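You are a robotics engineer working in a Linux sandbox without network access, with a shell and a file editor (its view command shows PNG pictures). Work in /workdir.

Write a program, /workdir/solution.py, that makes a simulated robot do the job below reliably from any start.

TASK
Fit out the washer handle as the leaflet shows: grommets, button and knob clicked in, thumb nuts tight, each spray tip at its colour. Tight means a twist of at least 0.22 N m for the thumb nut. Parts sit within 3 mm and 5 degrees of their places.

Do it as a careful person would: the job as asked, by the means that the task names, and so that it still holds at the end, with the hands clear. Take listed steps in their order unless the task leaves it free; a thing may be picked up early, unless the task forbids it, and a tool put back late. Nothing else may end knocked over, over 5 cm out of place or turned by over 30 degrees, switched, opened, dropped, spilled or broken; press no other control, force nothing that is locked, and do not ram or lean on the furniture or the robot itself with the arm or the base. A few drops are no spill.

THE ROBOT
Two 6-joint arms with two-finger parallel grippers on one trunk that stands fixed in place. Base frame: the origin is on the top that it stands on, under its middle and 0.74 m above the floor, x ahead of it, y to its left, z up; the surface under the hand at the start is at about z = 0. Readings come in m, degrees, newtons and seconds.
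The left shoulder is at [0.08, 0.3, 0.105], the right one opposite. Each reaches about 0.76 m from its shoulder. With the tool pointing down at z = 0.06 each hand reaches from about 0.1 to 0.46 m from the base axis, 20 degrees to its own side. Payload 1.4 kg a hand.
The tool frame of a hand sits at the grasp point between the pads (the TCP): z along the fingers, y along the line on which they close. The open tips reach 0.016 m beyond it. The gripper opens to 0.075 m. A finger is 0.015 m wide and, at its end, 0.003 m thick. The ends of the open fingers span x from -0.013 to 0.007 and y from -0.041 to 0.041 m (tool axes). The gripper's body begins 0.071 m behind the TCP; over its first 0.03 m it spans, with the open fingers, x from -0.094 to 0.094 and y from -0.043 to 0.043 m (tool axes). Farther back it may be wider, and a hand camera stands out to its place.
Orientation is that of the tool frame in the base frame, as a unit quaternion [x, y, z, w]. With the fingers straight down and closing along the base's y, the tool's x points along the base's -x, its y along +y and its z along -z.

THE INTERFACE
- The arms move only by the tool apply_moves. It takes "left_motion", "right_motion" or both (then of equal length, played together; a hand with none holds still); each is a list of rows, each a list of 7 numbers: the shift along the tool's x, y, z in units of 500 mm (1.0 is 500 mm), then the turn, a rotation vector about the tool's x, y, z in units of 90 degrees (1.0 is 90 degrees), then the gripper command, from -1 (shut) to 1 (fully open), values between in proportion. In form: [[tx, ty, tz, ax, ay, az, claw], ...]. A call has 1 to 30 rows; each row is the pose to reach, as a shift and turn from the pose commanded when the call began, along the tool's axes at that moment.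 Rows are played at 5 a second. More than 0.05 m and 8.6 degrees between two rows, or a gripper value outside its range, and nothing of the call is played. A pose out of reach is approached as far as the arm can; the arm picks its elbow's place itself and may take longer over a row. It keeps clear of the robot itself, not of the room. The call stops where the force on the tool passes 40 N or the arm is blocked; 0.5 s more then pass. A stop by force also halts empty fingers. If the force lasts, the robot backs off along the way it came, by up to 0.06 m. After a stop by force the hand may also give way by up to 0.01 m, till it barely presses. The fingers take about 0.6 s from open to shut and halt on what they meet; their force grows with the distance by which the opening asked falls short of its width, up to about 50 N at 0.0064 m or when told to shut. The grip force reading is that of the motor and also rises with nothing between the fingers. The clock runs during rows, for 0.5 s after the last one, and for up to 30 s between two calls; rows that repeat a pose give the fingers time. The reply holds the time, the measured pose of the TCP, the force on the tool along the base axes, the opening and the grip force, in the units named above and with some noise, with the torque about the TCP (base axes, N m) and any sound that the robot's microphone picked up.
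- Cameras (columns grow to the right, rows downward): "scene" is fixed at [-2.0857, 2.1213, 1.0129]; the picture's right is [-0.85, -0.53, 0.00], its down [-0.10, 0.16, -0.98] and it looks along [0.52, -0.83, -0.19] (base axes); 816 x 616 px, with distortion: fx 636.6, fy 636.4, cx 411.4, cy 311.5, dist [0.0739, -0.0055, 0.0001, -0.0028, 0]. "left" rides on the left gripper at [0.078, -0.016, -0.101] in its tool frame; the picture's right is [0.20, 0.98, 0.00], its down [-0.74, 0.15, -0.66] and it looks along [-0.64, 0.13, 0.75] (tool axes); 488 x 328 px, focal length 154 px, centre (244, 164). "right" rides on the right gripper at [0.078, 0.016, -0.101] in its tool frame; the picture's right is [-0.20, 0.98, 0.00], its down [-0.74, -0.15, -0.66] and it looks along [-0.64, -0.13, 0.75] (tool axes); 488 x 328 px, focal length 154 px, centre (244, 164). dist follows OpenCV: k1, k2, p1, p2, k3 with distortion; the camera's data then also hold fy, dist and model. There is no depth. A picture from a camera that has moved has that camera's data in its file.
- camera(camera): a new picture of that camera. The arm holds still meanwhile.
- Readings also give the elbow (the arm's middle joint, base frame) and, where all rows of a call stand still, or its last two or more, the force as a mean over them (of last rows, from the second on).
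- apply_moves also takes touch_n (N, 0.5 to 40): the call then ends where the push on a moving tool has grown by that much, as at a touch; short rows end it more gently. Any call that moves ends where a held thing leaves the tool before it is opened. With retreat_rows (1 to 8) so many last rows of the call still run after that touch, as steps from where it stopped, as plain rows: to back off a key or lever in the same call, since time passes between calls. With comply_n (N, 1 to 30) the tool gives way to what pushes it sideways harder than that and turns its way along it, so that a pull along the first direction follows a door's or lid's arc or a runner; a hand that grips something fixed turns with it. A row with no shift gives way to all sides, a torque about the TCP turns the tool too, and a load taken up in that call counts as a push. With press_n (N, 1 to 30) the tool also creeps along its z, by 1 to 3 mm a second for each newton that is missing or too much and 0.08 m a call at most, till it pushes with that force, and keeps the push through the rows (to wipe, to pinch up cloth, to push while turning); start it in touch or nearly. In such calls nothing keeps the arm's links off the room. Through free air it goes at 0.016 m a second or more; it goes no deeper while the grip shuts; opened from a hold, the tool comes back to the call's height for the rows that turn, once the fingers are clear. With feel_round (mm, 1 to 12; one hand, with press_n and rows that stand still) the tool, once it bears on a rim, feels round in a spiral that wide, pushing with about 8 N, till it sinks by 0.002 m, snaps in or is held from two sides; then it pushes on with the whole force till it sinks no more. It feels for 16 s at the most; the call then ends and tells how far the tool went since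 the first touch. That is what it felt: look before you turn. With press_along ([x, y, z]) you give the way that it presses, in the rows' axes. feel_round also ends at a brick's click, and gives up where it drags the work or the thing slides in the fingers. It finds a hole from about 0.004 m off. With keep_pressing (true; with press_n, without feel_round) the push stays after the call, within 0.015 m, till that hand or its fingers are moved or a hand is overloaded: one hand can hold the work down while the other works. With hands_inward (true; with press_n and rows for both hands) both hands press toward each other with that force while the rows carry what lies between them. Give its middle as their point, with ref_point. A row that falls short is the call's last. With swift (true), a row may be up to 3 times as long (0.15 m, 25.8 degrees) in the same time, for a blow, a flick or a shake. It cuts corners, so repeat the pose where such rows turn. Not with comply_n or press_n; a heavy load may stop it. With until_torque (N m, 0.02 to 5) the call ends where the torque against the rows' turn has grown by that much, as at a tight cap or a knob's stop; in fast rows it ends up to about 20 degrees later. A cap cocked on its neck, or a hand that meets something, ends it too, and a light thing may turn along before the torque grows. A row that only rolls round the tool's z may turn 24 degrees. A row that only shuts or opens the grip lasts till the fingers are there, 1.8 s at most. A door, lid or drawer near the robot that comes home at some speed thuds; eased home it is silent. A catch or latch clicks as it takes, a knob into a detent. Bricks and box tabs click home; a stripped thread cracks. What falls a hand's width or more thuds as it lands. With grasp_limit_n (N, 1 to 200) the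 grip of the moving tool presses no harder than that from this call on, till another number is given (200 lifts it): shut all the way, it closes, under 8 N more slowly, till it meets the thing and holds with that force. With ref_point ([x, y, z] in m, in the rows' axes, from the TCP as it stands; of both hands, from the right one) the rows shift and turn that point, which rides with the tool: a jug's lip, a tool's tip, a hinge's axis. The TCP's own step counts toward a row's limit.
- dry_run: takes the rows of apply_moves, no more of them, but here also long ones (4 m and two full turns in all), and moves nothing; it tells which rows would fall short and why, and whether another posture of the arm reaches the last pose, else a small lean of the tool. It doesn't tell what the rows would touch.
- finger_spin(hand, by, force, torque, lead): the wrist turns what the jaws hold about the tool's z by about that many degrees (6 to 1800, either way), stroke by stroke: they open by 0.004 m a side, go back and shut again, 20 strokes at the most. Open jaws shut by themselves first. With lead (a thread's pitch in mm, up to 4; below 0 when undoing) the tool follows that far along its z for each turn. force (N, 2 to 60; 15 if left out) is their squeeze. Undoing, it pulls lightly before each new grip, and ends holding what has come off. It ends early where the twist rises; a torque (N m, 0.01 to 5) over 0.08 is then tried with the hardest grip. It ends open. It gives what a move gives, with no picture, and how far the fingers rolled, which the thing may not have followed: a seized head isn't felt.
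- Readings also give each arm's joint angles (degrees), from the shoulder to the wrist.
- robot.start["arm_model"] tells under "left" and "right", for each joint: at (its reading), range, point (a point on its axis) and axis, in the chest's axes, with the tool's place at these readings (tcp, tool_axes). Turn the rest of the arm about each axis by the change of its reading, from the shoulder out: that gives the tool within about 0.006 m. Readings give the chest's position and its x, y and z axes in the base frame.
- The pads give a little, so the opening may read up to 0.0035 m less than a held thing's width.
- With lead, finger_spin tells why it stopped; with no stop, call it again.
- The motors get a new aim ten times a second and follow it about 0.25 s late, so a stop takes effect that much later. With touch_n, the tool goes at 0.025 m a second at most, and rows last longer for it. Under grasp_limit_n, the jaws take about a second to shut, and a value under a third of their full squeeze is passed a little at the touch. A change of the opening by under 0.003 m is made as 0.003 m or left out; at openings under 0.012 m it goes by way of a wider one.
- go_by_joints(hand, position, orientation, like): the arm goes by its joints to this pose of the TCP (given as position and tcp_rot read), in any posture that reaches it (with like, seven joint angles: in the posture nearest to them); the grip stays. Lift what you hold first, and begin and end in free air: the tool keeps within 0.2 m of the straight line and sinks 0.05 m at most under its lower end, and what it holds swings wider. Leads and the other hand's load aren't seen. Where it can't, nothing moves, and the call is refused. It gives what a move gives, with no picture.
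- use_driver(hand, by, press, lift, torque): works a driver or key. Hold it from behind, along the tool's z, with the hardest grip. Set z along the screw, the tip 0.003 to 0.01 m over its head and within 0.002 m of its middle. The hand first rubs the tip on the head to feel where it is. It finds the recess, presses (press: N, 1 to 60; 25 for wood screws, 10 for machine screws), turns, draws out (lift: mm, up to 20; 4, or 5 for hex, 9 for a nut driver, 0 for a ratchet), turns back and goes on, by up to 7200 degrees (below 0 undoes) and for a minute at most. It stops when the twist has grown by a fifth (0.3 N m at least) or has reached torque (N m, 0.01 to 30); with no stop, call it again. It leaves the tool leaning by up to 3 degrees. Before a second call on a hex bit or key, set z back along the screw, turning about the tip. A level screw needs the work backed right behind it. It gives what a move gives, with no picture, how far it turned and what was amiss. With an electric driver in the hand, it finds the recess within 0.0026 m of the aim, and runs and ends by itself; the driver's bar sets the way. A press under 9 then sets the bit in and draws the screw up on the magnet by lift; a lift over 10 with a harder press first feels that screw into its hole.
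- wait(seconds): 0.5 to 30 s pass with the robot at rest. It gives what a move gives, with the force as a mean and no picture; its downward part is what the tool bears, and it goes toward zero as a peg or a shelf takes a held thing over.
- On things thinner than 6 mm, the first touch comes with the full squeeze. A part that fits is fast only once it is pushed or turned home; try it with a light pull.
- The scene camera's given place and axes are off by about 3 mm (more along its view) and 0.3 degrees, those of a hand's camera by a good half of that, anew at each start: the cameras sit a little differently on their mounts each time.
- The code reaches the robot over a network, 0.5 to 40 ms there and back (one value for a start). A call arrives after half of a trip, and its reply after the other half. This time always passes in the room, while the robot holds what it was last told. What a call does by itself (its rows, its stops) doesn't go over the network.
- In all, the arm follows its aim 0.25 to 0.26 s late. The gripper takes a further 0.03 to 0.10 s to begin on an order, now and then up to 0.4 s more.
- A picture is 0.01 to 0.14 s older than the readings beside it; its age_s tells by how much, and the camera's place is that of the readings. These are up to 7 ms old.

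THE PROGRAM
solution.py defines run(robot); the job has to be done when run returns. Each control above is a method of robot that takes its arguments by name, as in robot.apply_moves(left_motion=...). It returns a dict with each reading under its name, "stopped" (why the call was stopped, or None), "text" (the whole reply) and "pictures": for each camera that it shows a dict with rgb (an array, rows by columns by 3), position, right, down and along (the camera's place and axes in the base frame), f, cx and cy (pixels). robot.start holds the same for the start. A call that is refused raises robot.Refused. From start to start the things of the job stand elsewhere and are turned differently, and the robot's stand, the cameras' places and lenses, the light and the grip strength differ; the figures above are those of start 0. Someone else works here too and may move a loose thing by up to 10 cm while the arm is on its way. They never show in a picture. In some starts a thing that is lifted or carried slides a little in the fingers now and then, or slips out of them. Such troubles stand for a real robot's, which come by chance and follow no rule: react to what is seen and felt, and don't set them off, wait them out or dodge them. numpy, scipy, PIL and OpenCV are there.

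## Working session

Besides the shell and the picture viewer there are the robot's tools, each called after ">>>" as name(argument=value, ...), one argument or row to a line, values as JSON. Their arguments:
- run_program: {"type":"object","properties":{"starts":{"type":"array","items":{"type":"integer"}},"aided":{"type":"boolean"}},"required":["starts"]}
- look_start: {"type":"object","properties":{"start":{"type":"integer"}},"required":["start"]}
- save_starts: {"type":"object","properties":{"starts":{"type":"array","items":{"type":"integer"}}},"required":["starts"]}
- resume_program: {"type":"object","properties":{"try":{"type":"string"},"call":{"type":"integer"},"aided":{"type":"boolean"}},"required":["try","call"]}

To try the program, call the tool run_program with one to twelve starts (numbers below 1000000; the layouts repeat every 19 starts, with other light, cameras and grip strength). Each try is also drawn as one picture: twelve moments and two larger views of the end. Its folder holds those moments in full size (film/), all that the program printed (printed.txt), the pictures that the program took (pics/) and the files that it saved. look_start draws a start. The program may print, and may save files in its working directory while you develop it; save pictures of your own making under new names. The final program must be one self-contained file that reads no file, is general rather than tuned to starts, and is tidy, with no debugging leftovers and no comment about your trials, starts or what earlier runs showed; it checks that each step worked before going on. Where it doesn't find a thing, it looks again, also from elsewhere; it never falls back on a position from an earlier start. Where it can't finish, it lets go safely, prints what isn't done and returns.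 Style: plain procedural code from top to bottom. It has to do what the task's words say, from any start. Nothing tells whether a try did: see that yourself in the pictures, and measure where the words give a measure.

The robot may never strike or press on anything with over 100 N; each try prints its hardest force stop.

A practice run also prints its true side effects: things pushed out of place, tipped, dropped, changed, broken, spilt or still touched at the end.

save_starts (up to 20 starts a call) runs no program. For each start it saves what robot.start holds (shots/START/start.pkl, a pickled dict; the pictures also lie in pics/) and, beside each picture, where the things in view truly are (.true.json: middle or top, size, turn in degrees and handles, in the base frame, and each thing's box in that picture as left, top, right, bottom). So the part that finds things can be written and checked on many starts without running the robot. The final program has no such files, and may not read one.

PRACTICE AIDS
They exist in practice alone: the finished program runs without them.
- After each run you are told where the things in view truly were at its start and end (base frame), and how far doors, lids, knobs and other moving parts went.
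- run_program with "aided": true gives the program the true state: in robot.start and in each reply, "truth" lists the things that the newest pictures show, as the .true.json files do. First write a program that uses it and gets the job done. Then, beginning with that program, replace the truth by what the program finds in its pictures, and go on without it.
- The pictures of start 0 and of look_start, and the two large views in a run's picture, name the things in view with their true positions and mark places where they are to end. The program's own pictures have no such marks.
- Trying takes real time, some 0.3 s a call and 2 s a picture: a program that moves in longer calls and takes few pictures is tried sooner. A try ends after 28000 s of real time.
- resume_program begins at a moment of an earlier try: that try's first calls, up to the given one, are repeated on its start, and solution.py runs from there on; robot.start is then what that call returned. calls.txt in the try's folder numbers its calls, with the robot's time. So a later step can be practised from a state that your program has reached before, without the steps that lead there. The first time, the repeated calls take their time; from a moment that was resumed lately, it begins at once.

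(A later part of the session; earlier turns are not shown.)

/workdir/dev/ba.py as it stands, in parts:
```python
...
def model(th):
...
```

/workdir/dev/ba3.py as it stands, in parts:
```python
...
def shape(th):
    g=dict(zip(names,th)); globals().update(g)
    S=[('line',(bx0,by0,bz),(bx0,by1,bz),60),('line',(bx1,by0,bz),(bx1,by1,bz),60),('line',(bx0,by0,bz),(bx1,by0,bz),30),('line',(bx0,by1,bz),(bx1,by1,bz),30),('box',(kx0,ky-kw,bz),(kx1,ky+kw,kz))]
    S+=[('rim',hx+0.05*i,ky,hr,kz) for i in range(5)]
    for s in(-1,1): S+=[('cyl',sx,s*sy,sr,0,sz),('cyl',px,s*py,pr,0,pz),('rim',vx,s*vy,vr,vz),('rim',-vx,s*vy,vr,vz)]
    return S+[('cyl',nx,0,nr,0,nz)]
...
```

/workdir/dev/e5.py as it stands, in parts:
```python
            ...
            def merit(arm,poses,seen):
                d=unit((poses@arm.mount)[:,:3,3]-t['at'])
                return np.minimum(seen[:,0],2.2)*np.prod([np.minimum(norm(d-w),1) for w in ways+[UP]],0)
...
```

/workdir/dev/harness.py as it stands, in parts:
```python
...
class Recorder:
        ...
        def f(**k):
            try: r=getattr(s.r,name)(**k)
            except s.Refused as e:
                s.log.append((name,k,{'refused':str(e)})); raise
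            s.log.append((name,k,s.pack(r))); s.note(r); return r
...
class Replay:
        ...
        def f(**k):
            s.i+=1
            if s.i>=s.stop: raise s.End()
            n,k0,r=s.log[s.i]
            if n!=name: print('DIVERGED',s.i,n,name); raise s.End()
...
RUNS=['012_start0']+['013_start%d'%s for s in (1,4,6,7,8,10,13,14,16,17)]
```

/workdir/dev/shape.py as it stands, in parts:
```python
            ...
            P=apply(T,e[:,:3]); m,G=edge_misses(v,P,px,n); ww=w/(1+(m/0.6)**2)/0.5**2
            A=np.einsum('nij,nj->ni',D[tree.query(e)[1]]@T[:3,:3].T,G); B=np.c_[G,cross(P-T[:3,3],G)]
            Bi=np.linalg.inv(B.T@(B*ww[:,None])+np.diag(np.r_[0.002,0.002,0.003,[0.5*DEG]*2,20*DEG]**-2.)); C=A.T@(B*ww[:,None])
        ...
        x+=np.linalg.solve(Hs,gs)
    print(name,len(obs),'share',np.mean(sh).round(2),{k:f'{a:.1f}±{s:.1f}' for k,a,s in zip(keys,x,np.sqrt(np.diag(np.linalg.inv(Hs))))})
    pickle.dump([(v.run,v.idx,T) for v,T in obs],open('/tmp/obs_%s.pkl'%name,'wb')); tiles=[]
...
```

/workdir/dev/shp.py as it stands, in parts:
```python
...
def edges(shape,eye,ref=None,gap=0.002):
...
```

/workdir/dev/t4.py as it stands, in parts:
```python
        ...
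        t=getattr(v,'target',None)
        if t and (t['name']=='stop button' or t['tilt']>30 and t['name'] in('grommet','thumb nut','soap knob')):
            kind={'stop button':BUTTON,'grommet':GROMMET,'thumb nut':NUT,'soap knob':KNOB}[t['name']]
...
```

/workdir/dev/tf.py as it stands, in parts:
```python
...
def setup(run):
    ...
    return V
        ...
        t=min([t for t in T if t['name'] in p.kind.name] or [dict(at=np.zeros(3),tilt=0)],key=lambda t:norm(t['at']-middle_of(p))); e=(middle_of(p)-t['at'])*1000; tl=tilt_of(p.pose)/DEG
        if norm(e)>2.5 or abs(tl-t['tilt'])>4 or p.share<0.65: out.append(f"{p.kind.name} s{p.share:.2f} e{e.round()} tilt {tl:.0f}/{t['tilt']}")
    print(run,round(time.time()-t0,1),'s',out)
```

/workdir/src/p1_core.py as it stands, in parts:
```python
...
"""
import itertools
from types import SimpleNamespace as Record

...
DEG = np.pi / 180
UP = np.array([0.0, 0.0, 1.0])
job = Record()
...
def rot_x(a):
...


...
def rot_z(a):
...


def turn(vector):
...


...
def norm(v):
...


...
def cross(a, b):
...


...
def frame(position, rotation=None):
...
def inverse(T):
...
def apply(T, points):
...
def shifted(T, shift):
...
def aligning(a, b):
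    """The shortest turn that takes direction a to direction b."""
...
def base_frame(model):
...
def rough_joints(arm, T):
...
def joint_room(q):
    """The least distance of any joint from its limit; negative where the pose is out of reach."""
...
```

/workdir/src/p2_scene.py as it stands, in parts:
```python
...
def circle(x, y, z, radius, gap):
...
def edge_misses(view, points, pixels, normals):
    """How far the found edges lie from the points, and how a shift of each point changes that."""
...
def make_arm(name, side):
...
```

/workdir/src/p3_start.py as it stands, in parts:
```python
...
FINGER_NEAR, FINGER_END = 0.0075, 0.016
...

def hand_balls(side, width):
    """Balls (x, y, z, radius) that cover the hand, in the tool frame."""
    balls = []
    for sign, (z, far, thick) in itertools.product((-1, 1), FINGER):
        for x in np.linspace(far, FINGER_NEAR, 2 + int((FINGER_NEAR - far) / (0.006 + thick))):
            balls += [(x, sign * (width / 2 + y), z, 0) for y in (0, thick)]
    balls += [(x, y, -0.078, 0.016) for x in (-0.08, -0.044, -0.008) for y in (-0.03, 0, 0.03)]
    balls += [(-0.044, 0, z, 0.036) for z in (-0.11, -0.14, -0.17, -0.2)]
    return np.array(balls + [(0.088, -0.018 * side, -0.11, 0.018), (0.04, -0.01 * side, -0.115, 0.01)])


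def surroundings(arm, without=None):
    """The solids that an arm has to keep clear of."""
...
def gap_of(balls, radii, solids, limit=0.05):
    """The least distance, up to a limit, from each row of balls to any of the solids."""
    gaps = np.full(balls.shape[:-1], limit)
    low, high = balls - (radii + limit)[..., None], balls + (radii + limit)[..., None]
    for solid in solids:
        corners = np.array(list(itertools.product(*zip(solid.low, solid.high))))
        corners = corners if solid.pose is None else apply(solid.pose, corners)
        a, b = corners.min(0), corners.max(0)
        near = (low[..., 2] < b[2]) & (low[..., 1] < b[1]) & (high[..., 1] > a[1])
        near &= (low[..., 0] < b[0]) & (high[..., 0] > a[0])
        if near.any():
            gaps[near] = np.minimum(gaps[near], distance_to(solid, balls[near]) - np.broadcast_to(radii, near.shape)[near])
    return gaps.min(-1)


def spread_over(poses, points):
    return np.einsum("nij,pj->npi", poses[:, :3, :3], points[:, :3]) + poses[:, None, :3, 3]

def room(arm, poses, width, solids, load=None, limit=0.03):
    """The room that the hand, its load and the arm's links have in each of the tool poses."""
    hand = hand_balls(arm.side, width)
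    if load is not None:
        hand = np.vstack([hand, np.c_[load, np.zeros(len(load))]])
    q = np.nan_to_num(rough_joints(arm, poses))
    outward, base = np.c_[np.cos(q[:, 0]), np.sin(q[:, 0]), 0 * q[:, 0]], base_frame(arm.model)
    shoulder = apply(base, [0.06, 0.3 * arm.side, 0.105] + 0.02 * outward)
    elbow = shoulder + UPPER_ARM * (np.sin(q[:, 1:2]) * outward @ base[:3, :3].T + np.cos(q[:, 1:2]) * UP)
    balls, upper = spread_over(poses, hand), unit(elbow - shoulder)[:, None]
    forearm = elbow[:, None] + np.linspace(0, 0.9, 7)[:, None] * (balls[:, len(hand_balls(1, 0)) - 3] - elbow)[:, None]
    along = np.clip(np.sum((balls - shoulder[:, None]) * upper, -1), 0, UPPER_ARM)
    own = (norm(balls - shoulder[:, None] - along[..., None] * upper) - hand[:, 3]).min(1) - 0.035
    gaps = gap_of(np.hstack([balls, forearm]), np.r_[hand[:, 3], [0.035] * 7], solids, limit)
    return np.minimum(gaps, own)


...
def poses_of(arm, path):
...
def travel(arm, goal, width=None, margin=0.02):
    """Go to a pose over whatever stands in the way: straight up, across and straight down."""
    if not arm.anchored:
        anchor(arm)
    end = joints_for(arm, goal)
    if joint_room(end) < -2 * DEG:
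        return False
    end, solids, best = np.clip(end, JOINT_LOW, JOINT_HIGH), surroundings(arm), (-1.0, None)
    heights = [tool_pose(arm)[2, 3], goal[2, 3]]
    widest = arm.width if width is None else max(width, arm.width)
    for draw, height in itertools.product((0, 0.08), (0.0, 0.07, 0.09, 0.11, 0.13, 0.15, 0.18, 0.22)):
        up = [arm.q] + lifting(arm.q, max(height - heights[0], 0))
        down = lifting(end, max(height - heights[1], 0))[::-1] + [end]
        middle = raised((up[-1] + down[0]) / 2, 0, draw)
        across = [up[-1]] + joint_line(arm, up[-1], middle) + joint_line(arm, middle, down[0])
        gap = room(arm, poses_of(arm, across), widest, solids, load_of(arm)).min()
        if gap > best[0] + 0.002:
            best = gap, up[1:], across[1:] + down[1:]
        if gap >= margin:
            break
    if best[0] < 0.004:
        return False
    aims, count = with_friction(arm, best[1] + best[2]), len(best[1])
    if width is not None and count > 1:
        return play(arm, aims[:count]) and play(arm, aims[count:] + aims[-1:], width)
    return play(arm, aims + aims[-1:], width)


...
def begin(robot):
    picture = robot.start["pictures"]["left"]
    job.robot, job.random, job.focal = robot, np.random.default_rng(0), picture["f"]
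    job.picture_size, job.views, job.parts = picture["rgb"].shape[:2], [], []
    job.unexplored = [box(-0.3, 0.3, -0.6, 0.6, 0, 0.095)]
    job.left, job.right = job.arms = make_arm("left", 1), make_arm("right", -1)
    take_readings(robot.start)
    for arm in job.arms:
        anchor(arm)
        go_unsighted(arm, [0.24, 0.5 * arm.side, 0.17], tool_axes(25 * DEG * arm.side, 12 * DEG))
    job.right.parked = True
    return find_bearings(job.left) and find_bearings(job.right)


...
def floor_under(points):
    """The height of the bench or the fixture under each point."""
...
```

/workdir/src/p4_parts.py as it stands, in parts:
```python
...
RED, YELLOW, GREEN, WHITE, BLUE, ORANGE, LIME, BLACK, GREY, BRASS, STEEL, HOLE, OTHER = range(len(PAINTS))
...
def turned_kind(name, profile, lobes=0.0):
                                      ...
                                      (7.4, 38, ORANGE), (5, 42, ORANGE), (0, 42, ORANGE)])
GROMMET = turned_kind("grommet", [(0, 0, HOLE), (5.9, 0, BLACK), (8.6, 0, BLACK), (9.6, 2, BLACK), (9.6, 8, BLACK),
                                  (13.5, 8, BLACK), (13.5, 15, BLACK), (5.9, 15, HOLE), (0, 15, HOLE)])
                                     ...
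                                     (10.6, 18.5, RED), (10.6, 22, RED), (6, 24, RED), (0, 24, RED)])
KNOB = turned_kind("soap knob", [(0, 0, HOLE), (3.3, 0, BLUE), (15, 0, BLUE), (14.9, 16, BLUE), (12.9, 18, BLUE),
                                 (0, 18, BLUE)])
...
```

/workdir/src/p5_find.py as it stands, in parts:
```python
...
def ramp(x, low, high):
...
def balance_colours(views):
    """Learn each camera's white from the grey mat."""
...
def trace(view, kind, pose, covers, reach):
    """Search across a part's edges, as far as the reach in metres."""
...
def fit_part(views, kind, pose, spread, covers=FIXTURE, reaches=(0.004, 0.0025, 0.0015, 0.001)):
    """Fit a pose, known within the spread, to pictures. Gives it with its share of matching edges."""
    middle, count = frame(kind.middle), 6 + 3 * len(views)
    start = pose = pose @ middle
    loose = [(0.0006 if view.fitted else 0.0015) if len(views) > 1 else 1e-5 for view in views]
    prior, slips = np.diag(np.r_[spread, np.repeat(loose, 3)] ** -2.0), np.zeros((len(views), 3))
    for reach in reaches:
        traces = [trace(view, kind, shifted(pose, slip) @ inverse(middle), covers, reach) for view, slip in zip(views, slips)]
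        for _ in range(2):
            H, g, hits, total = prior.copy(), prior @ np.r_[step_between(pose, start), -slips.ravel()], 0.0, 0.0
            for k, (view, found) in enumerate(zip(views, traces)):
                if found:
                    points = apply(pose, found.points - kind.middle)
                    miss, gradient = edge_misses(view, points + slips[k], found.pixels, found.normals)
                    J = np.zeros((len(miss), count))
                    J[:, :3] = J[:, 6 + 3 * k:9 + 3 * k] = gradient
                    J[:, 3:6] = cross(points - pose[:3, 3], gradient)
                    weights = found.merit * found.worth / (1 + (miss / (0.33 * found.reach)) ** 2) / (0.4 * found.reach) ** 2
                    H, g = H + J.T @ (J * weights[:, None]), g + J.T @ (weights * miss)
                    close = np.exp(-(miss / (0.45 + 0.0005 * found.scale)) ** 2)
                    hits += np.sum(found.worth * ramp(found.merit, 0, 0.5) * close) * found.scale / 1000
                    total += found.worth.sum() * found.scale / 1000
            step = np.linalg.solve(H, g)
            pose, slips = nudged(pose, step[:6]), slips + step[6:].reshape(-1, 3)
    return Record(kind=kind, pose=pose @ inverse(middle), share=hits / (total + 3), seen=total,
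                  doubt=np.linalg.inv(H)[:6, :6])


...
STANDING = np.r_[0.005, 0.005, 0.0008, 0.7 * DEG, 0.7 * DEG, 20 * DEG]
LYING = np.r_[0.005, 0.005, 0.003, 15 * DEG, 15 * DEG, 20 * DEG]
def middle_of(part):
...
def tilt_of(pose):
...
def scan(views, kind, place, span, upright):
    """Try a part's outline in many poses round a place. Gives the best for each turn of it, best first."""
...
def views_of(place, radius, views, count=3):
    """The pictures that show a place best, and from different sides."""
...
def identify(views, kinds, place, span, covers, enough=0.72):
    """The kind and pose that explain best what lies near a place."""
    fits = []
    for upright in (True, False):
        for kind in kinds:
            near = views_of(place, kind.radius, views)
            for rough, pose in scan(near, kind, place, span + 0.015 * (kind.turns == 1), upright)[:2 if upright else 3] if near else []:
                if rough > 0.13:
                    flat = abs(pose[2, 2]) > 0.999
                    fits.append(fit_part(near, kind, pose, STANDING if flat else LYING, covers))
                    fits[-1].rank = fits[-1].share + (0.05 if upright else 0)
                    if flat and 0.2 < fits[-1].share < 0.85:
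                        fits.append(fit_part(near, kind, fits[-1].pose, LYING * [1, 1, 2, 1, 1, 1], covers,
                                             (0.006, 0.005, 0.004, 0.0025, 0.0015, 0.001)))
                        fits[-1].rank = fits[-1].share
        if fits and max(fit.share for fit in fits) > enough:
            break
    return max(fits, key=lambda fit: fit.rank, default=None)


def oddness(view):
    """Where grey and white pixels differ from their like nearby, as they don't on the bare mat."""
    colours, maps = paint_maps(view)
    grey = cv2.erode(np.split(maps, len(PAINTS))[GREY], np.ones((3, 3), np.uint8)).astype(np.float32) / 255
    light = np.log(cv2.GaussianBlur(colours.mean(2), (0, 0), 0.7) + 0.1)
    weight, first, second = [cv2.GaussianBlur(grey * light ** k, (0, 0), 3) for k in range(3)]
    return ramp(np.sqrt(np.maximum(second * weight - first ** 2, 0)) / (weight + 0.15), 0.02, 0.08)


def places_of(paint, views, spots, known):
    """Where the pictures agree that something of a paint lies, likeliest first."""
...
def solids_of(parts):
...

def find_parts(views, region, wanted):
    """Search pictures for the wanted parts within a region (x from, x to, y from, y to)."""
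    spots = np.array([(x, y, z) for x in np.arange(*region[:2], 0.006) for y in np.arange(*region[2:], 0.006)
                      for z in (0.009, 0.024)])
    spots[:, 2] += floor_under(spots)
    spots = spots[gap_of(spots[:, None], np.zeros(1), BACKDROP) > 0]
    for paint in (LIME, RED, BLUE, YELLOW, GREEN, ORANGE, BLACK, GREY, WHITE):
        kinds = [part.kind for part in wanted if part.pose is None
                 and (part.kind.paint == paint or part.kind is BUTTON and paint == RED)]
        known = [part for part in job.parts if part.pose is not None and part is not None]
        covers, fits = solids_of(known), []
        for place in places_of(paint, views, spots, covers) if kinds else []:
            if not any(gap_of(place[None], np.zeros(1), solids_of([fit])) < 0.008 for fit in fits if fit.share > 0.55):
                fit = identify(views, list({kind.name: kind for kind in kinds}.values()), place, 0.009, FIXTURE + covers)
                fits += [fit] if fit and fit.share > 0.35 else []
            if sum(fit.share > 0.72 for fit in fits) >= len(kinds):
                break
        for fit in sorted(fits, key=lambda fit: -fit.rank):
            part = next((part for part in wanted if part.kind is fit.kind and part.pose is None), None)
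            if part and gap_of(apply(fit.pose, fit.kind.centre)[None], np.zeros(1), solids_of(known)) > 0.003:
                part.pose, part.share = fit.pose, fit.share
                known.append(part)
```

View /tmp/m.png

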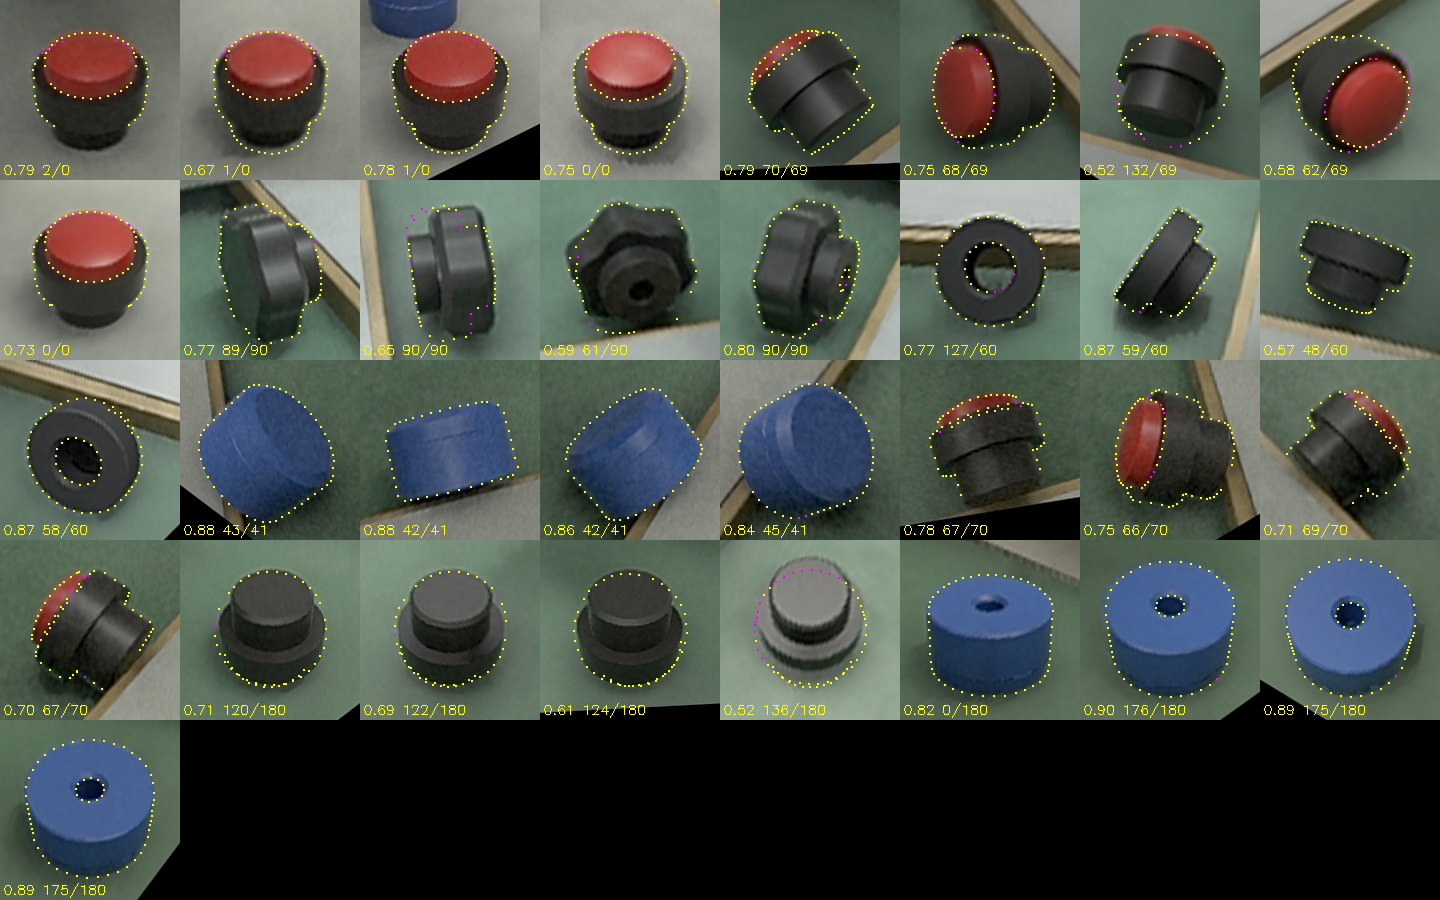

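```bash
cd /workdir/dev; cat > shape2.py <<'E'
from tf import *
from scipy.spatial import cKDTree
def grommet(p): return turned_kind('g',[(0,0,HOLE),(p['rb'],0,BLACK),(p['rs0'],0,BLACK),(p['rs'],2,BLACK),(p['rs'],p['zs'],BLACK),(p['r0'],p['zs'],BLACK),(p['r0'],p['H'],BLACK),(p['rb'],p['H'],HOLE),(0,p['H'],0)])
def nut(p): return turned_kind('n',[(0,0,HOLE),(3,0,BLACK),(p['rs'],0,BLACK),(p['rs'],p['zs'],BLACK),(p['r0'],p['zs'],BLACK),(p['r1'],p['zs']+1.5,BLACK),(p['r1'],p['z2'],BLACK),(p['r3'],p['H'],BLACK),(0,p['H'],0)],p['lobes'])
def button(p): return turned_kind('b',[(0,0,BLACK),(p['rs'],0,BLACK),(p['rs'],p['zs'],BLACK),(p['r0'],p['zs'],BLACK),(p['r0'],p['z2'],BLACK),(p['rc'],p['z2'],RED),(p['rc'],p['z3'],RED),(6,p['H'],RED),(0,p['H'],0)])
M={'grommet':(grommet,dict(rb=5.9,rs0=8.6,rs=9.6,zs=8,r0=13.5,H=15)),'thumb nut':(nut,dict(rs=10,zs=6,r0=16.5,r1=17,z2=15,r3=14,H=18,lobes=2.7)),'stop button':(button,dict(rs=9.8,zs=11,r0=13.5,z2=19,rc=10.5,z3=22.5,H=24))}
DATA={r:setup(r) for r in []}
for name,(make,p) in M.items():
    kind=make(p); obs=[]
    for run in RUNS:
        V=setup(run); balance_colours(V); groups={}
        for v in V:
            t=getattr(v,'target',None)
            if t and t['name']==name and t['tilt']>30: groups.setdefault(tuple(t['centre']),[t]).append(v)
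        for t,*views in groups.values():
            c=[fit_part(views,kind,T,LYING) for s,T in scan(views,kind,t['at'],0.008,False)[:8]]; c=[f for f in c if abs(tilt_of(f.pose)/DEG-t['tilt'])<15]
            if c: f=max(c,key=lambda f:f.share); print(run,f.share,tilt_of(f.pose)/DEG); obs+=[[v,f.pose] for v in views]
    keys=list(p); x0=np.array([p[k] for k in keys],float); x=x0.copy()
    for it in range(8):
        kind=make(dict(zip(keys,x))); Hs=np.eye(len(x))/1.**2; gs=Hs@(x0-x); sh=[]
        D=np.zeros((len(kind.edges),len(x),3))
        for i in range(len(x)):
            a=make(dict(zip(keys,x+0.01*np.eye(len(x))[i]))); d,j=cKDTree(a.edges[:,:6]*[1,1,1,.01,.01,.01]).query(kind.edges[:,:6]*[1,1,1,.01,.01,.01]); D[:,i]=np.where(norm(a.edges[j,:3]-kind.edges[:,:3])[:,None]<5e-5,(a.edges[j,:3]-kind.edges[:,:3])/0.01,0)
        tree=cKDTree(kind.edges[:,:3])
        for v,T in obs:
            pr=np.r_[[0.001]*3,[1*DEG]*3]; f=fit_part([v],kind,T,pr,[],(0.002,0.001)); sh.append(f.share); T=f.pose; tr=trace(v,kind,T,[],0.0012)
            P=apply(T,tr.points); m,G=edge_misses(v,P,tr.pixels,tr.normals); ww=tr.merit/(1+(m/0.8)**2)/0.5**2
            A=np.einsum('nij,nj->ni',D[tree.query(tr.points)[1]]@T[:3,:3].T,G); B=np.c_[G,cross(P-T[:3,3],G)]
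            Bi=np.linalg.inv(B.T@(B*ww[:,None])+np.diag(pr**-2.)); C=A.T@(B*ww[:,None])
            Hs+=A.T@(A*ww[:,None])-C@Bi@C.T; gs+=A.T@(ww*m)-C@Bi@(B.T@(ww*m))
        x+=np.linalg.solve(Hs,gs)
    print(name,len(obs),'share',np.mean(sh).round(2),{k:f'{a:.1f}±{s:.1f}' for k,a,s in zip(keys,x,np.sqrt(np.diag(np.linalg.inv(Hs))))})
E
python shape2.py
```

```text
013_start8 0.8001831953400491 58.91001179835106
grommet 4 share 0.8 {'rb': '6.2±0.1', 'rs0': '9.7±0.2', 'rs': '9.2±0.2', 'zs': '7.3±0.2', 'r0': '13.4±0.1', 'H': '14.8±0.2'}
013_start7 0.8266859052881917 89.04278638180043
thumb nut 4 share 0.84 {'rs': '9.8±0.1', 'zs': '5.9±0.2', 'r0': '15.3±0.4', 'r1': '17.0±0.1', 'z2': '15.6±0.3', 'r3': '15.2±0.4', 'H': '17.8±0.2', 'lobes': '2.7±0.3'}
013_start4 0.7043910770905306 67.92886232603931
013_start10 0.7489535720573836 72.2315376573459
013_start13 0.6861126729325623 178.55343123948361
stop button 12 share 0.7 {'rs': '9.7±0.0', 'zs': '9.6±0.1', 'r0': '13.3±0.0', 'z2': '17.9±0.1', 'rc': '10.9±0.1', 'z3': '21.2±0.1', 'H': '23.8±0.1'}
```

```bash
cd /workdir
python - <<'E'
s=open('src/p4_parts.py').read()
a=s.index("GROMMET = turned"); b=s.index("KNOB = turned")
s=s[:a]+'''GROMMET = turned_kind("grommet", [(0, 0, HOLE), (6, 0, BLACK), (9.3, 0, BLACK), (9.4, 7.8, BLACK), (13.5, 7.8, BLACK),
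                                  (13.5, 15, BLACK), (6, 15, HOLE), (0, 15, HOLE)])
NUT = turned_kind("thumb nut", [(0, 0, HOLE), (3, 0, BLACK), (9.9, 0, BLACK), (9.9, 6, BLACK), (15.8, 6, BLACK),
                                (17, 7.5, BLACK), (17, 15.4, BLACK), (14.3, 18, BLACK), (0, 18, BLACK)], 2.7)
BUTTON = turned_kind("stop button", [(0, 0, BLACK), (9.8, 0, BLACK), (9.8, 10, BLACK), (13.4, 10, BLACK), (13.4, 18, BLACK),
                                     (10.8, 18, RED), (10.8, 21.5, RED), (5, 23.3, RED), (0, 23.3, RED)])
'''+s[b:]
open('src/p4_parts.py','w').write(s)
s=open('src/p5_find.py').read()
a=s.index("def find_parts")
s=s[:a]+'''def overlaps(fit, others):
    return gap_of(apply(fit.pose, fit.kind.centre)[None], np.zeros(1), solids_of(others)) < 0.003 or any(
        norm(middle_of(fit) - middle_of(other)) < 0.012 for other in others)


def find_parts(views, region, wanted):
    """Search pictures for the wanted parts within a region (x from, x to, y from, y to)."""
    spots = np.array([(x, y, z) for x in np.arange(*region[:2], 0.006) for y in np.arange(*region[2:], 0.006)
                      for z in (0.009, 0.024)])
    spots[:, 2] += floor_under(spots)
    spots = spots[gap_of(spots[:, None], np.zeros(1), BACKDROP) > 0]
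    for paint in (LIME, RED, BLUE, YELLOW, GREEN, ORANGE, BLACK, GREY, WHITE):
        kinds = [part.kind for part in wanted if part.pose is None
                 and (part.kind.paint == paint or part.kind is BUTTON and paint == RED)]
        known = [part for part in job.parts if part.pose is not None]
        covers, fits = solids_of(known), []
        for place in places_of(paint, views, spots, covers) if kinds else []:
            sure = [fit for fit in fits if fit.share > 0.66]
            if len(sure) >= len(kinds):
                break
            if gap_of(place[None], np.zeros(1), solids_of(sure)) > 0.01:
                fit = identify(views, list({kind.name: kind for kind in kinds}.values()), place, 0.009, FIXTURE + covers)
                fits += [fit] if fit and fit.share > 0.4 and not overlaps(fit, known + sure) else []
        for fit in sorted(fits, key=lambda fit: -fit.rank):
            part = next((part for part in wanted if part.kind is fit.kind and part.pose is None), None)
            if part and not overlaps(fit, known):
                part.pose, part.share = fit.pose, fit.share
                known.append(part)
'''
s=s.replace('''    fits = []
    for upright in (True, False):
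        for kind in kinds:
            near = views_of(place, kind.radius, views)
            for rough, pose in scan(near, kind, place, span + 0.015 * (kind.turns == 1), upright)[:2 if upright else 3] if near else []:
                if rough > 0.13:
                    flat = abs(pose[2, 2]) > 0.999
                    fits.append(fit_part(near, kind, pose, STANDING if flat else LYING, covers))
                    fits[-1].rank = fits[-1].share + (0.05 if upright else 0)
                    if flat and 0.2 < fits[-1].share < 0.85:
                        fits.append(fit_part(near, kind, fits[-1].pose, LYING * [1, 1, 2, 1, 1, 1], covers,
                                             (0.006, 0.005, 0.004, 0.0025, 0.0015, 0.001)))
                        fits[-1].rank = fits[-1].share
        if fits and max(fit.share for fit in fits) > enough:
            break
    return max(fits, key=lambda fit: fit.rank, default=None)
''','''    fits = []
    for upright, kind in itertools.product((True, False), kinds):
        near = views_of(place, kind.radius, views)
        if not near or not upright and any(fit.share > enough for fit in fits):
            continue
        guesses = scan(near, kind, place, span + 0.015 * (kind.turns == 1), upright)[:2 if upright else 5]
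        for pose in [pose for rough, pose in guesses if rough > 0.13]:
            flat = abs(pose[2, 2]) > 0.999
            fits.append(fit_part(near, kind, pose, STANDING if flat else LYING, covers))
            fits[-1].rank += 0.05 * flat + 0.02 * upright
            if flat and 0.2 < fits[-1].share < 0.85:
                fits.append(fit_part(near, kind, fits[-1].pose, LYING * [1, 1, 2, 1, 1, 1], covers,
                                     (0.006, 0.005, 0.004, 0.0025, 0.0015, 0.001)))
    best = max(fits, key=lambda fit: fit.rank, default=None)
    if best and best.kind is KNOB:
        best.pose = knob_way_up(views_of(place, KNOB.radius, views), best.pose, covers)
    return best


def knob_way_up(views, pose, covers):
    """Only its hole tells the knob's ends apart."""
    poses, holes = [pose, pose @ frame(2 * KNOB.middle, rot_x(np.pi))], [[], []]
    for view, k in itertools.product(views, (0, 1)):
        found = trace(view, KNOB, poses[k], covers, 0.0015)
        holes[k] += list(found.merit[(found.paints == HOLE).any(1)]) if found else []
    seen = [np.sum(np.array(merits) - 0.45) for merits in holes]
    return poses[int(seen[1] > seen[0])]
''')
s=s.replace("share=hits / (total + 3), seen=total,\n","share=hits / (total + 3), rank=hits / (total + 3), seen=total,\n")
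open('src/p5_find.py','w').write(s)
E
cd dev; sed -i 's/  for k in TIPS.*/  pass/; s/norm(e)>2.5 or/norm(e)>4.5 or/; s/p.share<0.65/p.share<0.6/' tf.py; python tf.py
```

```text
012_start0 7.2 s []
013_start1 5.9 s ['stop button s0.59 e[-0. -1.  0.] tilt 0/0', 'soap knob s0.89 e[ 91. 401.  20.] tilt 0/0']
013_start4 5.4 s []
013_start6 12.5 s ['stop button s0.55 e[-0.  0. -0.] tilt 0/0']
013_start7 14.1 s ['green spray tip s0.56 e[-1. -1. -0.] tilt 0/0', 'thumb nut s0.79 e[-1. -3.  3.] tilt 88/90', 'stop button s0.50 e[-1. -2.  1.] tilt 0/0']
013_start8 11.8 s ['thumb nut s0.88 e[ 0. -3.  4.] tilt 0/0']
013_start10 7.5 s ['stop button s0.54 e[ 1. -3.  1.] tilt 71/70', 'soap knob s0.70 e[-2. -1.  2.] tilt 48/41']
013_start13 10.4 s ['stop button s0.78 e[-1. -1.  1.] tilt 128/180']
013_start14 12.9 s ['green spray tip s0.60 e[-1.  0.  0.] tilt 0/0', 'stop button s0.51 e[-0.  0. -1.] tilt 0/0']
013_start16 10.6 s ['green spray tip s0.53 e[ 2.  1. -0.] tilt 180/180', 'tip cleaner s0.60 e[-0. -0.  0.] tilt 0/0', 'stop button s0.48 e[-0. -1. -0.] tilt 0/0']
013_start17 9.8 s ['stop button s0.53 e[-0. -1.  0.] tilt 0/0']
```

```bash
cd /workdir; cat > src/p6_plan.py <<'E'
# ---------------------------------------------------------------- ways to hold a part

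# Where each kind may be gripped, in mm: the point, the line of closing, the width, the depth on the pads and a cost.
X, Y = (1, 0, 0), (0, 1, 0)
PLATE_HOLDS = [((x, 0, 4.5), Y, 32, 3, 1.0) for x in (-10, 15)]
HOLDS = {GROMMET.name: [((0, 0, 11.5), Y, 27, 3.5, 0)], NUT.name: [((0, 0, 11.5), Y, 29.6, 5.5, 0)],
         BUTTON.name: [((0, 0, 14), Y, 27, 3.5, 0)], KNOB.name: [((0, 0, 9), Y, 30, 6, 0)],
         CLEANER.name: [((0, 0, 29), Y, 15, 7, 0)], **{tip.name: [((0, 0, 24.5), Y, 20.6, 6, 0)] for tip in TIPS},
         HOOK.name: [((59, 0, 40), Y, 31.6, 12, 0), ((69, 8, 51.5), X, 30, 5, 1), ((69, -8, 51.5), X, 30, 5, 1)]
         + PLATE_HOLDS,
         HOLDER.name: [((58, 0, 36), Y, 42.6, 12, 0), ((58, 17.4, 42), X, 10, 3.5, 1), ((58, -17.4, 42), X, 10, 3.5, 1)]
         + PLATE_HOLDS}
SPARE_WIDTH = 0.011


def grips_of(kind):
    """All poses in the tool frame in which a part can sit between the pads, with their widths and costs."""
    if not hasattr(kind, "grips"):
        grips = []
        for point, closing, width, depth, cost in HOLDS[kind.name]:
            depths = [(depth, 0.0)] + [(2.5, 0.6)] * (3.5 < depth < 10)
            for sign, angle, (depth, extra) in itertools.product((1, -1)[:1 + (kind.turns == 1)], range(0, 360, 8), depths):
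                y = sign * np.array(closing, float)
                z = turn(y * angle * DEG) @ -UP
                axes = np.c_[cross(y, z), y, z]
                tool = frame(np.array(point) / 1000 - axes @ [0.001, 0, FINGER_END - depth / 1000], axes)
                hand = hand_balls(1, width / 1000 + 0.002)
                if gap_of(apply(tool, hand[:, :3]), hand[:, 3], kind.solids) > -0.0004:
                    grips.append((inverse(tool), width / 1000, cost + extra))
        kind.grips, kind.widths, kind.grip_costs = map(np.array, zip(*grips))
    return kind.grips


def spun(pose, count):
    """A pose turned round the part's own axis in so many even steps."""
    return np.array([pose @ frame([0, 0, 0], rot_z(2 * np.pi * k / count)) for k in range(count)])


def tool_costs(arm, tools, widths, solids):
    """How awkward each tool pose is to work in; infinite where it is out of reach or lacks room."""
    costs = np.full(len(tools), np.inf)
    lean, slant = np.arccos(np.clip(-tools[:, 2, 2], -1, 1)), np.abs(tools[:, 2, 1])
    ok = np.flatnonzero((lean < 65 * DEG) & (slant < 0.45))
    q = rough_joints(arm, tools[ok])
    spare = np.minimum(joint_room(q), joint_room(rough_joints(arm, shifted_up(tools[ok], 0.035))) + 2 * DEG)
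    ok, q, spare = ok[spare > 2 * DEG], q[spare > 2 * DEG], spare[spare > 2 * DEG]
    costs[ok] = ((lean[ok] / (32 * DEG)) ** 2 + (slant[ok] / 0.25) ** 2 + 4 * DEG / spare + (q[:, 4] / (45 * DEG)) ** 2
                 + (q[:, 5] / (130 * DEG)) ** 2 + ramp(q[:, 2], -25 * DEG, -65 * DEG) ** 2 * 1.5)
    for width in np.unique(widths[ok]):
        some = ok[widths[ok] == width]
        gaps = room(arm, tools[some], width + SPARE_WIDTH, solids, limit=0.012, tips=0.004)
        costs[some] += np.where(gaps > 0.002, (0.004 / np.maximum(gaps, 0.002)) ** 2, np.inf)
    return costs


def shifted_up(poses, rise):
    return poses + rise * np.outer([0, 0, 1, 0], [0, 0, 0, 1])


def reach_table(arm, kind, poses, solids, grips=None):
    """The tool poses and costs for each pose of a part (rows) and each grip on it (columns)."""
    grips, widths = (grips_of(kind), kind.widths) if grips is None else (grips[None], np.array([arm.width]))
    tools = poses[:, None] @ np.linalg.inv(grips)[None]
    costs = tool_costs(arm, tools.reshape(-1, 4, 4), np.tile(widths, len(poses)), solids)
    return tools, costs.reshape(tools.shape[:2])


def pick_poses(part):
    """A part's pose in all the turns round its axis that look the same."""
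    if part.kind.turns:
        return spun(part.pose, part.kind.turns)
    return spun(frame(part.pose[:3, 3], levelled(part.pose[:3, :3])), 24)


def levelled(axes):
    """Axes turned round their own z until their y is level."""
    return axes @ rot_z(np.arctan2(axes[2, 1], axes[2, 0]) if abs(axes[2, 2]) < 0.995 else 0)


def seat_poses(part):
    return spun(shifted(part.seat, 0.002 * UP), 1 if part.kind.turns == 1 else 36)


def seat_costs(part, arm, tools, costs):
    """Add to the costs at a part's seat what fitting it there asks of the hand."""
    lean = np.arccos(np.clip(-tools[..., 2, 2], -1, 1))
    if part.kind is NUT:
        q = rough_joints(arm, tools)
        return costs + np.where((lean < 2 * DEG) & (np.abs(q[..., 5]) < 40 * DEG), 0, np.inf)
    return costs + (lean / (32 * DEG)) ** 2


def stations(part):
    """Free flat places to set a part down at: one handy for each arm and one for both."""
    spots = np.array([(x, y, 0.0) for x in np.arange(-0.2, 0.15, 0.012) for y in np.arange(-0.42, 0.43, 0.012)])
    rim = circle(0, 0, 0, part.kind.radius + 0.012, 0.008)[:, :3]
    floors = floor_under(spots[:, None] + rim)
    spots[:, 2] = floor_under(spots)
    spots = spots[(floors == spots[:, 2:]).all(1) & (spots[:, 2] < BOARD_Z + 0.001)]
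    solids = [solid for solid in surroundings(job.left, part) if solid is not BENCH and solid is not BOARD]
    gaps = gap_of((spots + 0.02 * UP)[:, None], np.zeros(1), solids, 0.12) - part.kind.radius
    far = [np.abs(norm(spots - apply(base_frame(arm.model), [0.06, 0.3 * arm.side, 0])) - 0.35) for arm in job.arms]
    crowding = np.where(gaps > 0.022, np.maximum(0.07 - gaps, 0) * 3, np.inf) + 0.03 * (spots[:, 2] < BOARD_Z)
    return [spots[k] for k in {np.argmin(way + crowding) for way in (*far, np.maximum(*far))}]


def station_poses(part):
    """Poses in which a part may be let go on its way, each with the pose it then rests in and a cost."""
    kind, options = part.kind, []
    slim = kind in TIPS or kind is CLEANER
    for spot, up in itertools.product(stations(part), kind.rests[slim:]):
        if up is kind.rests[0] or abs(up[2]) < 0.55 and tilt_of(part.pose) > 100 * DEG:
            for yaw in np.arange(0, 360, 30) * DEG:
                axes = rot_z(yaw) @ aligning(up, UP)
                pose = frame(spot, axes) @ frame(-kind.middle)
                options.append(shifted(pose, (spot[2] - apply(pose, kind.skin)[:, 2].min()) * UP))
    others = [other for other in job.parts if other.pose is not None and other is not part]
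    for hole in RACK_HOLES if slim else []:
        pose = frame([*hole, RACK_Z - kind.solids[-2].low[2] - 0.0002])
        if gap_of(apply(pose, kind.middle)[None], np.zeros(1), solids_of(others)) > 0.02:
            options += list(spun(pose, 12))
    return np.array(options)


def plan_move(part):
    """The cheapest way to bring a part to its seat. Gives the first leg: arm, grip, tool pose and where to."""
    kind, picks, seats = part.kind, [], []
    for arm in job.arms:
        solids = surroundings(arm, part)
        tools, costs = reach_table(arm, kind, pick_poses(part), solids)
        for failed in part.failures:
            costs = costs + 1.5 * (failed.arm is arm) * (norm((tools - failed.tool)[..., :3, :3].reshape(*costs.shape, 9)) < 0.4)
        picks.append((tools, costs + kind.grip_costs + 0.2 * arm.parked))
        seats.append(seat_costs(part, arm, *reach_table(arm, kind, seat_poses(part), solids)).min(0))
    starts = np.array([costs.min(0) for _, costs in picks])
    totals, goal = starts + seats, None
    if totals.min() > 5.5:
        poses = station_poses(part)
        flips = spun(np.eye(4), 1 if kind.turns == 1 else 2)
        tables = np.array([np.min([reach_table(arm, kind, poses @ flip, surroundings(arm, part))[1] for flip in flips], 0)
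                           for arm in job.arms])
        onward = (tables + kind.grip_costs + np.array(seats)[:, None]).min((0, 2))
        for _ in range(2):
            ends = (tables + onward[:, None]).min(1) + 3
            onward = np.minimum(onward, (tables + kind.grip_costs + ends[:, None]).min((0, 2)))
        legs = starts[:, None] + tables + onward[:, None] + 3
        if legs.min() < totals.min():
            best = np.unravel_index(legs.argmin(), legs.shape)[1]
            totals, goal = legs[:, best], poses[best]
    if not np.isfinite(totals.min()):
        return None
    side, grip = np.unravel_index(totals.argmin(), totals.shape)
    tools, costs = picks[side]
    return Record(arm=job.arms[side], tool=tools[costs[:, grip].argmin(), grip], grip=kind.grips[grip],
                  width=kind.widths[grip], goal=goal, cost=totals.min())


def make_parts():
    """The parts in the leaflet's order, each with its seat."""
    seats = [(GROMMET, hole, -0.0078) for hole in TIP_HOLES]
    seats += [(BUTTON, BUTTON_HOLE, -0.01), (KNOB, SPINDLE, 0.0), (HOOK, (STUD_X, STUD_Y), 0.0),
              (HOLDER, (STUD_X, -STUD_Y), 0.0), (NUT, (STUD_X, STUD_Y), 0.0078), (NUT, (STUD_X, -STUD_Y), 0.0078)]
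    seats += [(tip, hole, 0.0072 - 0.016) for tip, hole in zip(TIPS, TIP_HOLES)] + [(CLEANER, CLEANER_HOLE, -0.0177)]
    return [Record(kind=kind, seat=frame([*place, PANEL_Z + height]), pose=None, fitted=False, failures=[])
            for kind, place, height in seats]
E
python - <<'E'
s=open('/workdir/src/p3_start.py').read()
s=s.replace('''def room(arm, poses, width, solids, load=None, limit=0.03):
    """The room that the hand, its load and the arm's links have in each of the tool poses."""
    hand = hand_balls(arm.side, width)
''','''def room(arm, poses, width, solids, load=None, limit=0.03, tips=0.0):
    """The room that the hand, its load and the arm's links have in each of the tool poses.

    The fingers' ends may come nearer to what lies under them, by the length given as tips.
    """
    hand = hand_balls(arm.side, width)
''')
s=s.replace('''    gaps = gap_of(np.hstack([balls, forearm])''','''    balls[..., 2] += tips * np.clip((hand[:, 2] + 0.03) / 0.03, 0, 1) * (np.arange(len(hand)) < len(hand_balls(1, 0)))
    gaps = gap_of(np.hstack([balls, forearm])''')
s=s.replace("    return np.minimum(gaps, own)\n","    return np.minimum(gaps, np.where(own > 0, limit, own))\n")
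s=s.replace('''def hand_balls(side, width):''','''@functools.lru_cache(64)
def hand_balls(side, width):''')
s=s.replace("job.picture_size, job.views, job.parts = picture[\"rgb\"].shape[:2], [], []","job.picture_size, job.views, job.mapped, job.parts = picture[\"rgb\"].shape[:2], [], [], make_parts()")
s=s.replace('''    if best[0] < 0.004:
        return False''','''    if best[0] < min(0.004, room(arm, poses_of(arm, [arm.q, end]), widest, solids).min() - 0.002):
        return False''')
s=s.replace('''    return gaps.min(-1)


def spread''','''    return gaps.min(-1)


def spread''')
s=s.replace('''    for solid in solids:
        corners = np.array(list(itertools.product(*zip(solid.low, solid.high))))
        corners = corners if solid.pose is None else apply(solid.pose, corners)
        a, b = corners.min(0), corners.max(0)
''','''    least, most = low.reshape(-1, 3).min(0, initial=9), high.reshape(-1, 3).max(0, initial=-9)
    for solid in solids:
        middle, half = (solid.low + solid.high) / 2, (solid.high - solid.low) / 2
        if solid.pose is not None:
            middle, half = apply(solid.pose, middle), np.abs(solid.pose[:3, :3]) @ half
        a, b = middle - half, middle + half
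        if (a > most).any() or (b < least).any():
            continue
''')
open('/workdir/src/p3_start.py','w').write(s)
s=open('/workdir/src/p1_core.py').read()
s=s.replace("import itertools\n","import functools\nimport itertools\n")
open('/workdir/src/p1_core.py','w').write(s)
E
cat > dev/tp.py <<'E'
from tf import *
def world(run):
    V=setup(run); h=V[-1].handle[0] if V[-1].handle else V[0].handle[0]
    job.left,job.right=job.arms=make_arm('left',1),make_arm('right',-1); job.unexplored=[]; job.mapped=[]
    for a in job.arms:
        a.model[:2]=-np.array(h['centre'][:2])+[0.024,0]; a.width=0.075
    for v in V: v.arm=job.arms[v.name=='right']
    V=[v for v in V if v.tag!='close']; balance_colours(V); job.parts=make_parts(); P=job.parts
    find_parts(V,(-0.23,0.25,0.2,0.53),P[5:11]); find_parts(V,(-0.23,0.25,-0.51,-0.2),P[:5]+P[11:])
if __name__=='__main__':
  for run in [r for r in RUNS if len(sys.argv)<2 or r.split('start')[1] in sys.argv[1:]]:
    world(run); out=[]; t0=time.time()
    for p in job.parts:
        m=plan_move(p); tl=tilt_of(p.pose)/DEG
        if m is None: out.append(f'{p.kind.name[:5]}{middle_of(p)[:2].round(2)} t{tl:.0f} NONE')
        elif m.goal is not None or m.cost>3 or tl>8: out.append(f"{p.kind.name[:5]} t{tl:.0f} {m.arm.name[0]} {m.cost:.1f}"+(f" ->{m.goal[:3,3].round(2)} t{tilt_of(m.goal)/DEG:.0f}" if m.goal is not None else ''))
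        p.pose=p.seat
    print(run,job.left.model[:2].round(2),round(time.time()-t0),'s',out)
E
cd dev; python tp.py
```

```text
012_start0 [-0.26 -0.24] 2 s ['gromm t0 l 3.9', 'hose  t90 l 12.8 ->[0.1  0.33 0.01] t0', 'gun h t20 l 3.2']
013_start1 [-0.32 -0.09] 2 s ['gromm t0 r 4.7 ->[-0.18 -0.02  0.  ] t0', 'gromm t0 r 3.2', 'hose  t17 l 1.2', 'thumb t0 l 4.4 ->[-0.18 -0.1   0.  ] t0', 'red s t0 r 5.5', 'yello t0 r 4.3']
013_start4 [-0.32 -0.14] 1 s ['gromm t0 r 4.9', 'gromm t0 l 3.4', 'stop  t68 l 11.0', 'red s t0 l 5.8', 'yello t0 r 6.4', 'white t1 r 3.2']
013_start6 [-0.32 -0.09] 2 s ['gromm t0 l 5.1', 'gromm t0 r 4.9', 'gromm t0 r 3.2', 'gun h t0 l 3.1', 'thumb t0 l 4.4 ->[-0.18 -0.1   0.  ] t0', 'red s t0 r 5.7', 'yello t0 r 3.7', 'green t0 r 3.0', 'tip c t89 r 10.2']
013_start7 [-0.32 -0.09] 1 s ['gromm t0 r 4.7 ->[-0.18 -0.02  0.  ] t0', 'gromm t0 l 3.2', 'gun h t0 l 3.4', 'thumb[-0.02  0.44] t88 NONE', 'red s t0 l 3.8', 'yello t0 r 4.7', 'green t0 r 3.2']
013_start8 [-0.31 -0.1 ] 1 s ['gromm t0 r 4.7 ->[-0.18 -0.1   0.  ] t0', 'gromm t0 r 4.9', 'gromm t60 r 5.2', 'thumb t0 l 3.5', 'red s t0 r 6.2', 'yello t0 r 3.7']
013_start10 [-0.32 -0.19] 1 s ['gromm t0 l 3.5', 'stop [0.09 0.44] t71 NONE', 'soap  t48 l 8.9', 'red s t0 l 3.3', 'yello t0 l 5.7', 'white t0 l 3.5']
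013_start13 [-0.32 -0.19] 1 s ['gromm t0 l 3.4', 'stop  t130 l 15.8 ->[-0.09 -0.25  0.03] t90', 'gun h t1 l 3.0', 'red s t0 l 4.4', 'yello t0 l 4.6', 'green t0 l 5.9', 'white t0 r 3.7']
013_start14 [-0.32 -0.04] 2 s ['gromm t0 l 5.0', 'gromm t0 r 3.2', 'gromm t0 r 3.2', 'soap [0.22 0.27] t180 NONE', 'hose  t1 l 3.1', 'gun h t0 l 3.3', 'thumb t0 l 4.4 ->[-0.18 -0.04  0.  ] t0', 'red s t0 r 4.6']
013_start16 [-0.32 -0.09] 2 s ['gromm t0 r 4.9', 'gromm t0 r 3.2', 'thumb t0 l 5.1 ->[-0.18 -0.1   0.  ] t0', 'red s t0 r 6.9', 'yello t0 r 4.3', 'green[-0.19 -0.34] t180 NONE']
013_start17 [-0.32 -0.09] 2 s ['gromm t0 r 4.7 ->[-0.18 -0.02  0.  ] t0', 'gromm t0 l 3.2', 'gromm t0 r 3.5', 'thumb t0 l 4.4 ->[-0.18 -0.1   0.  ] t0', 'red s t87 r 8.2', 'yello t0 r 4.9']
```

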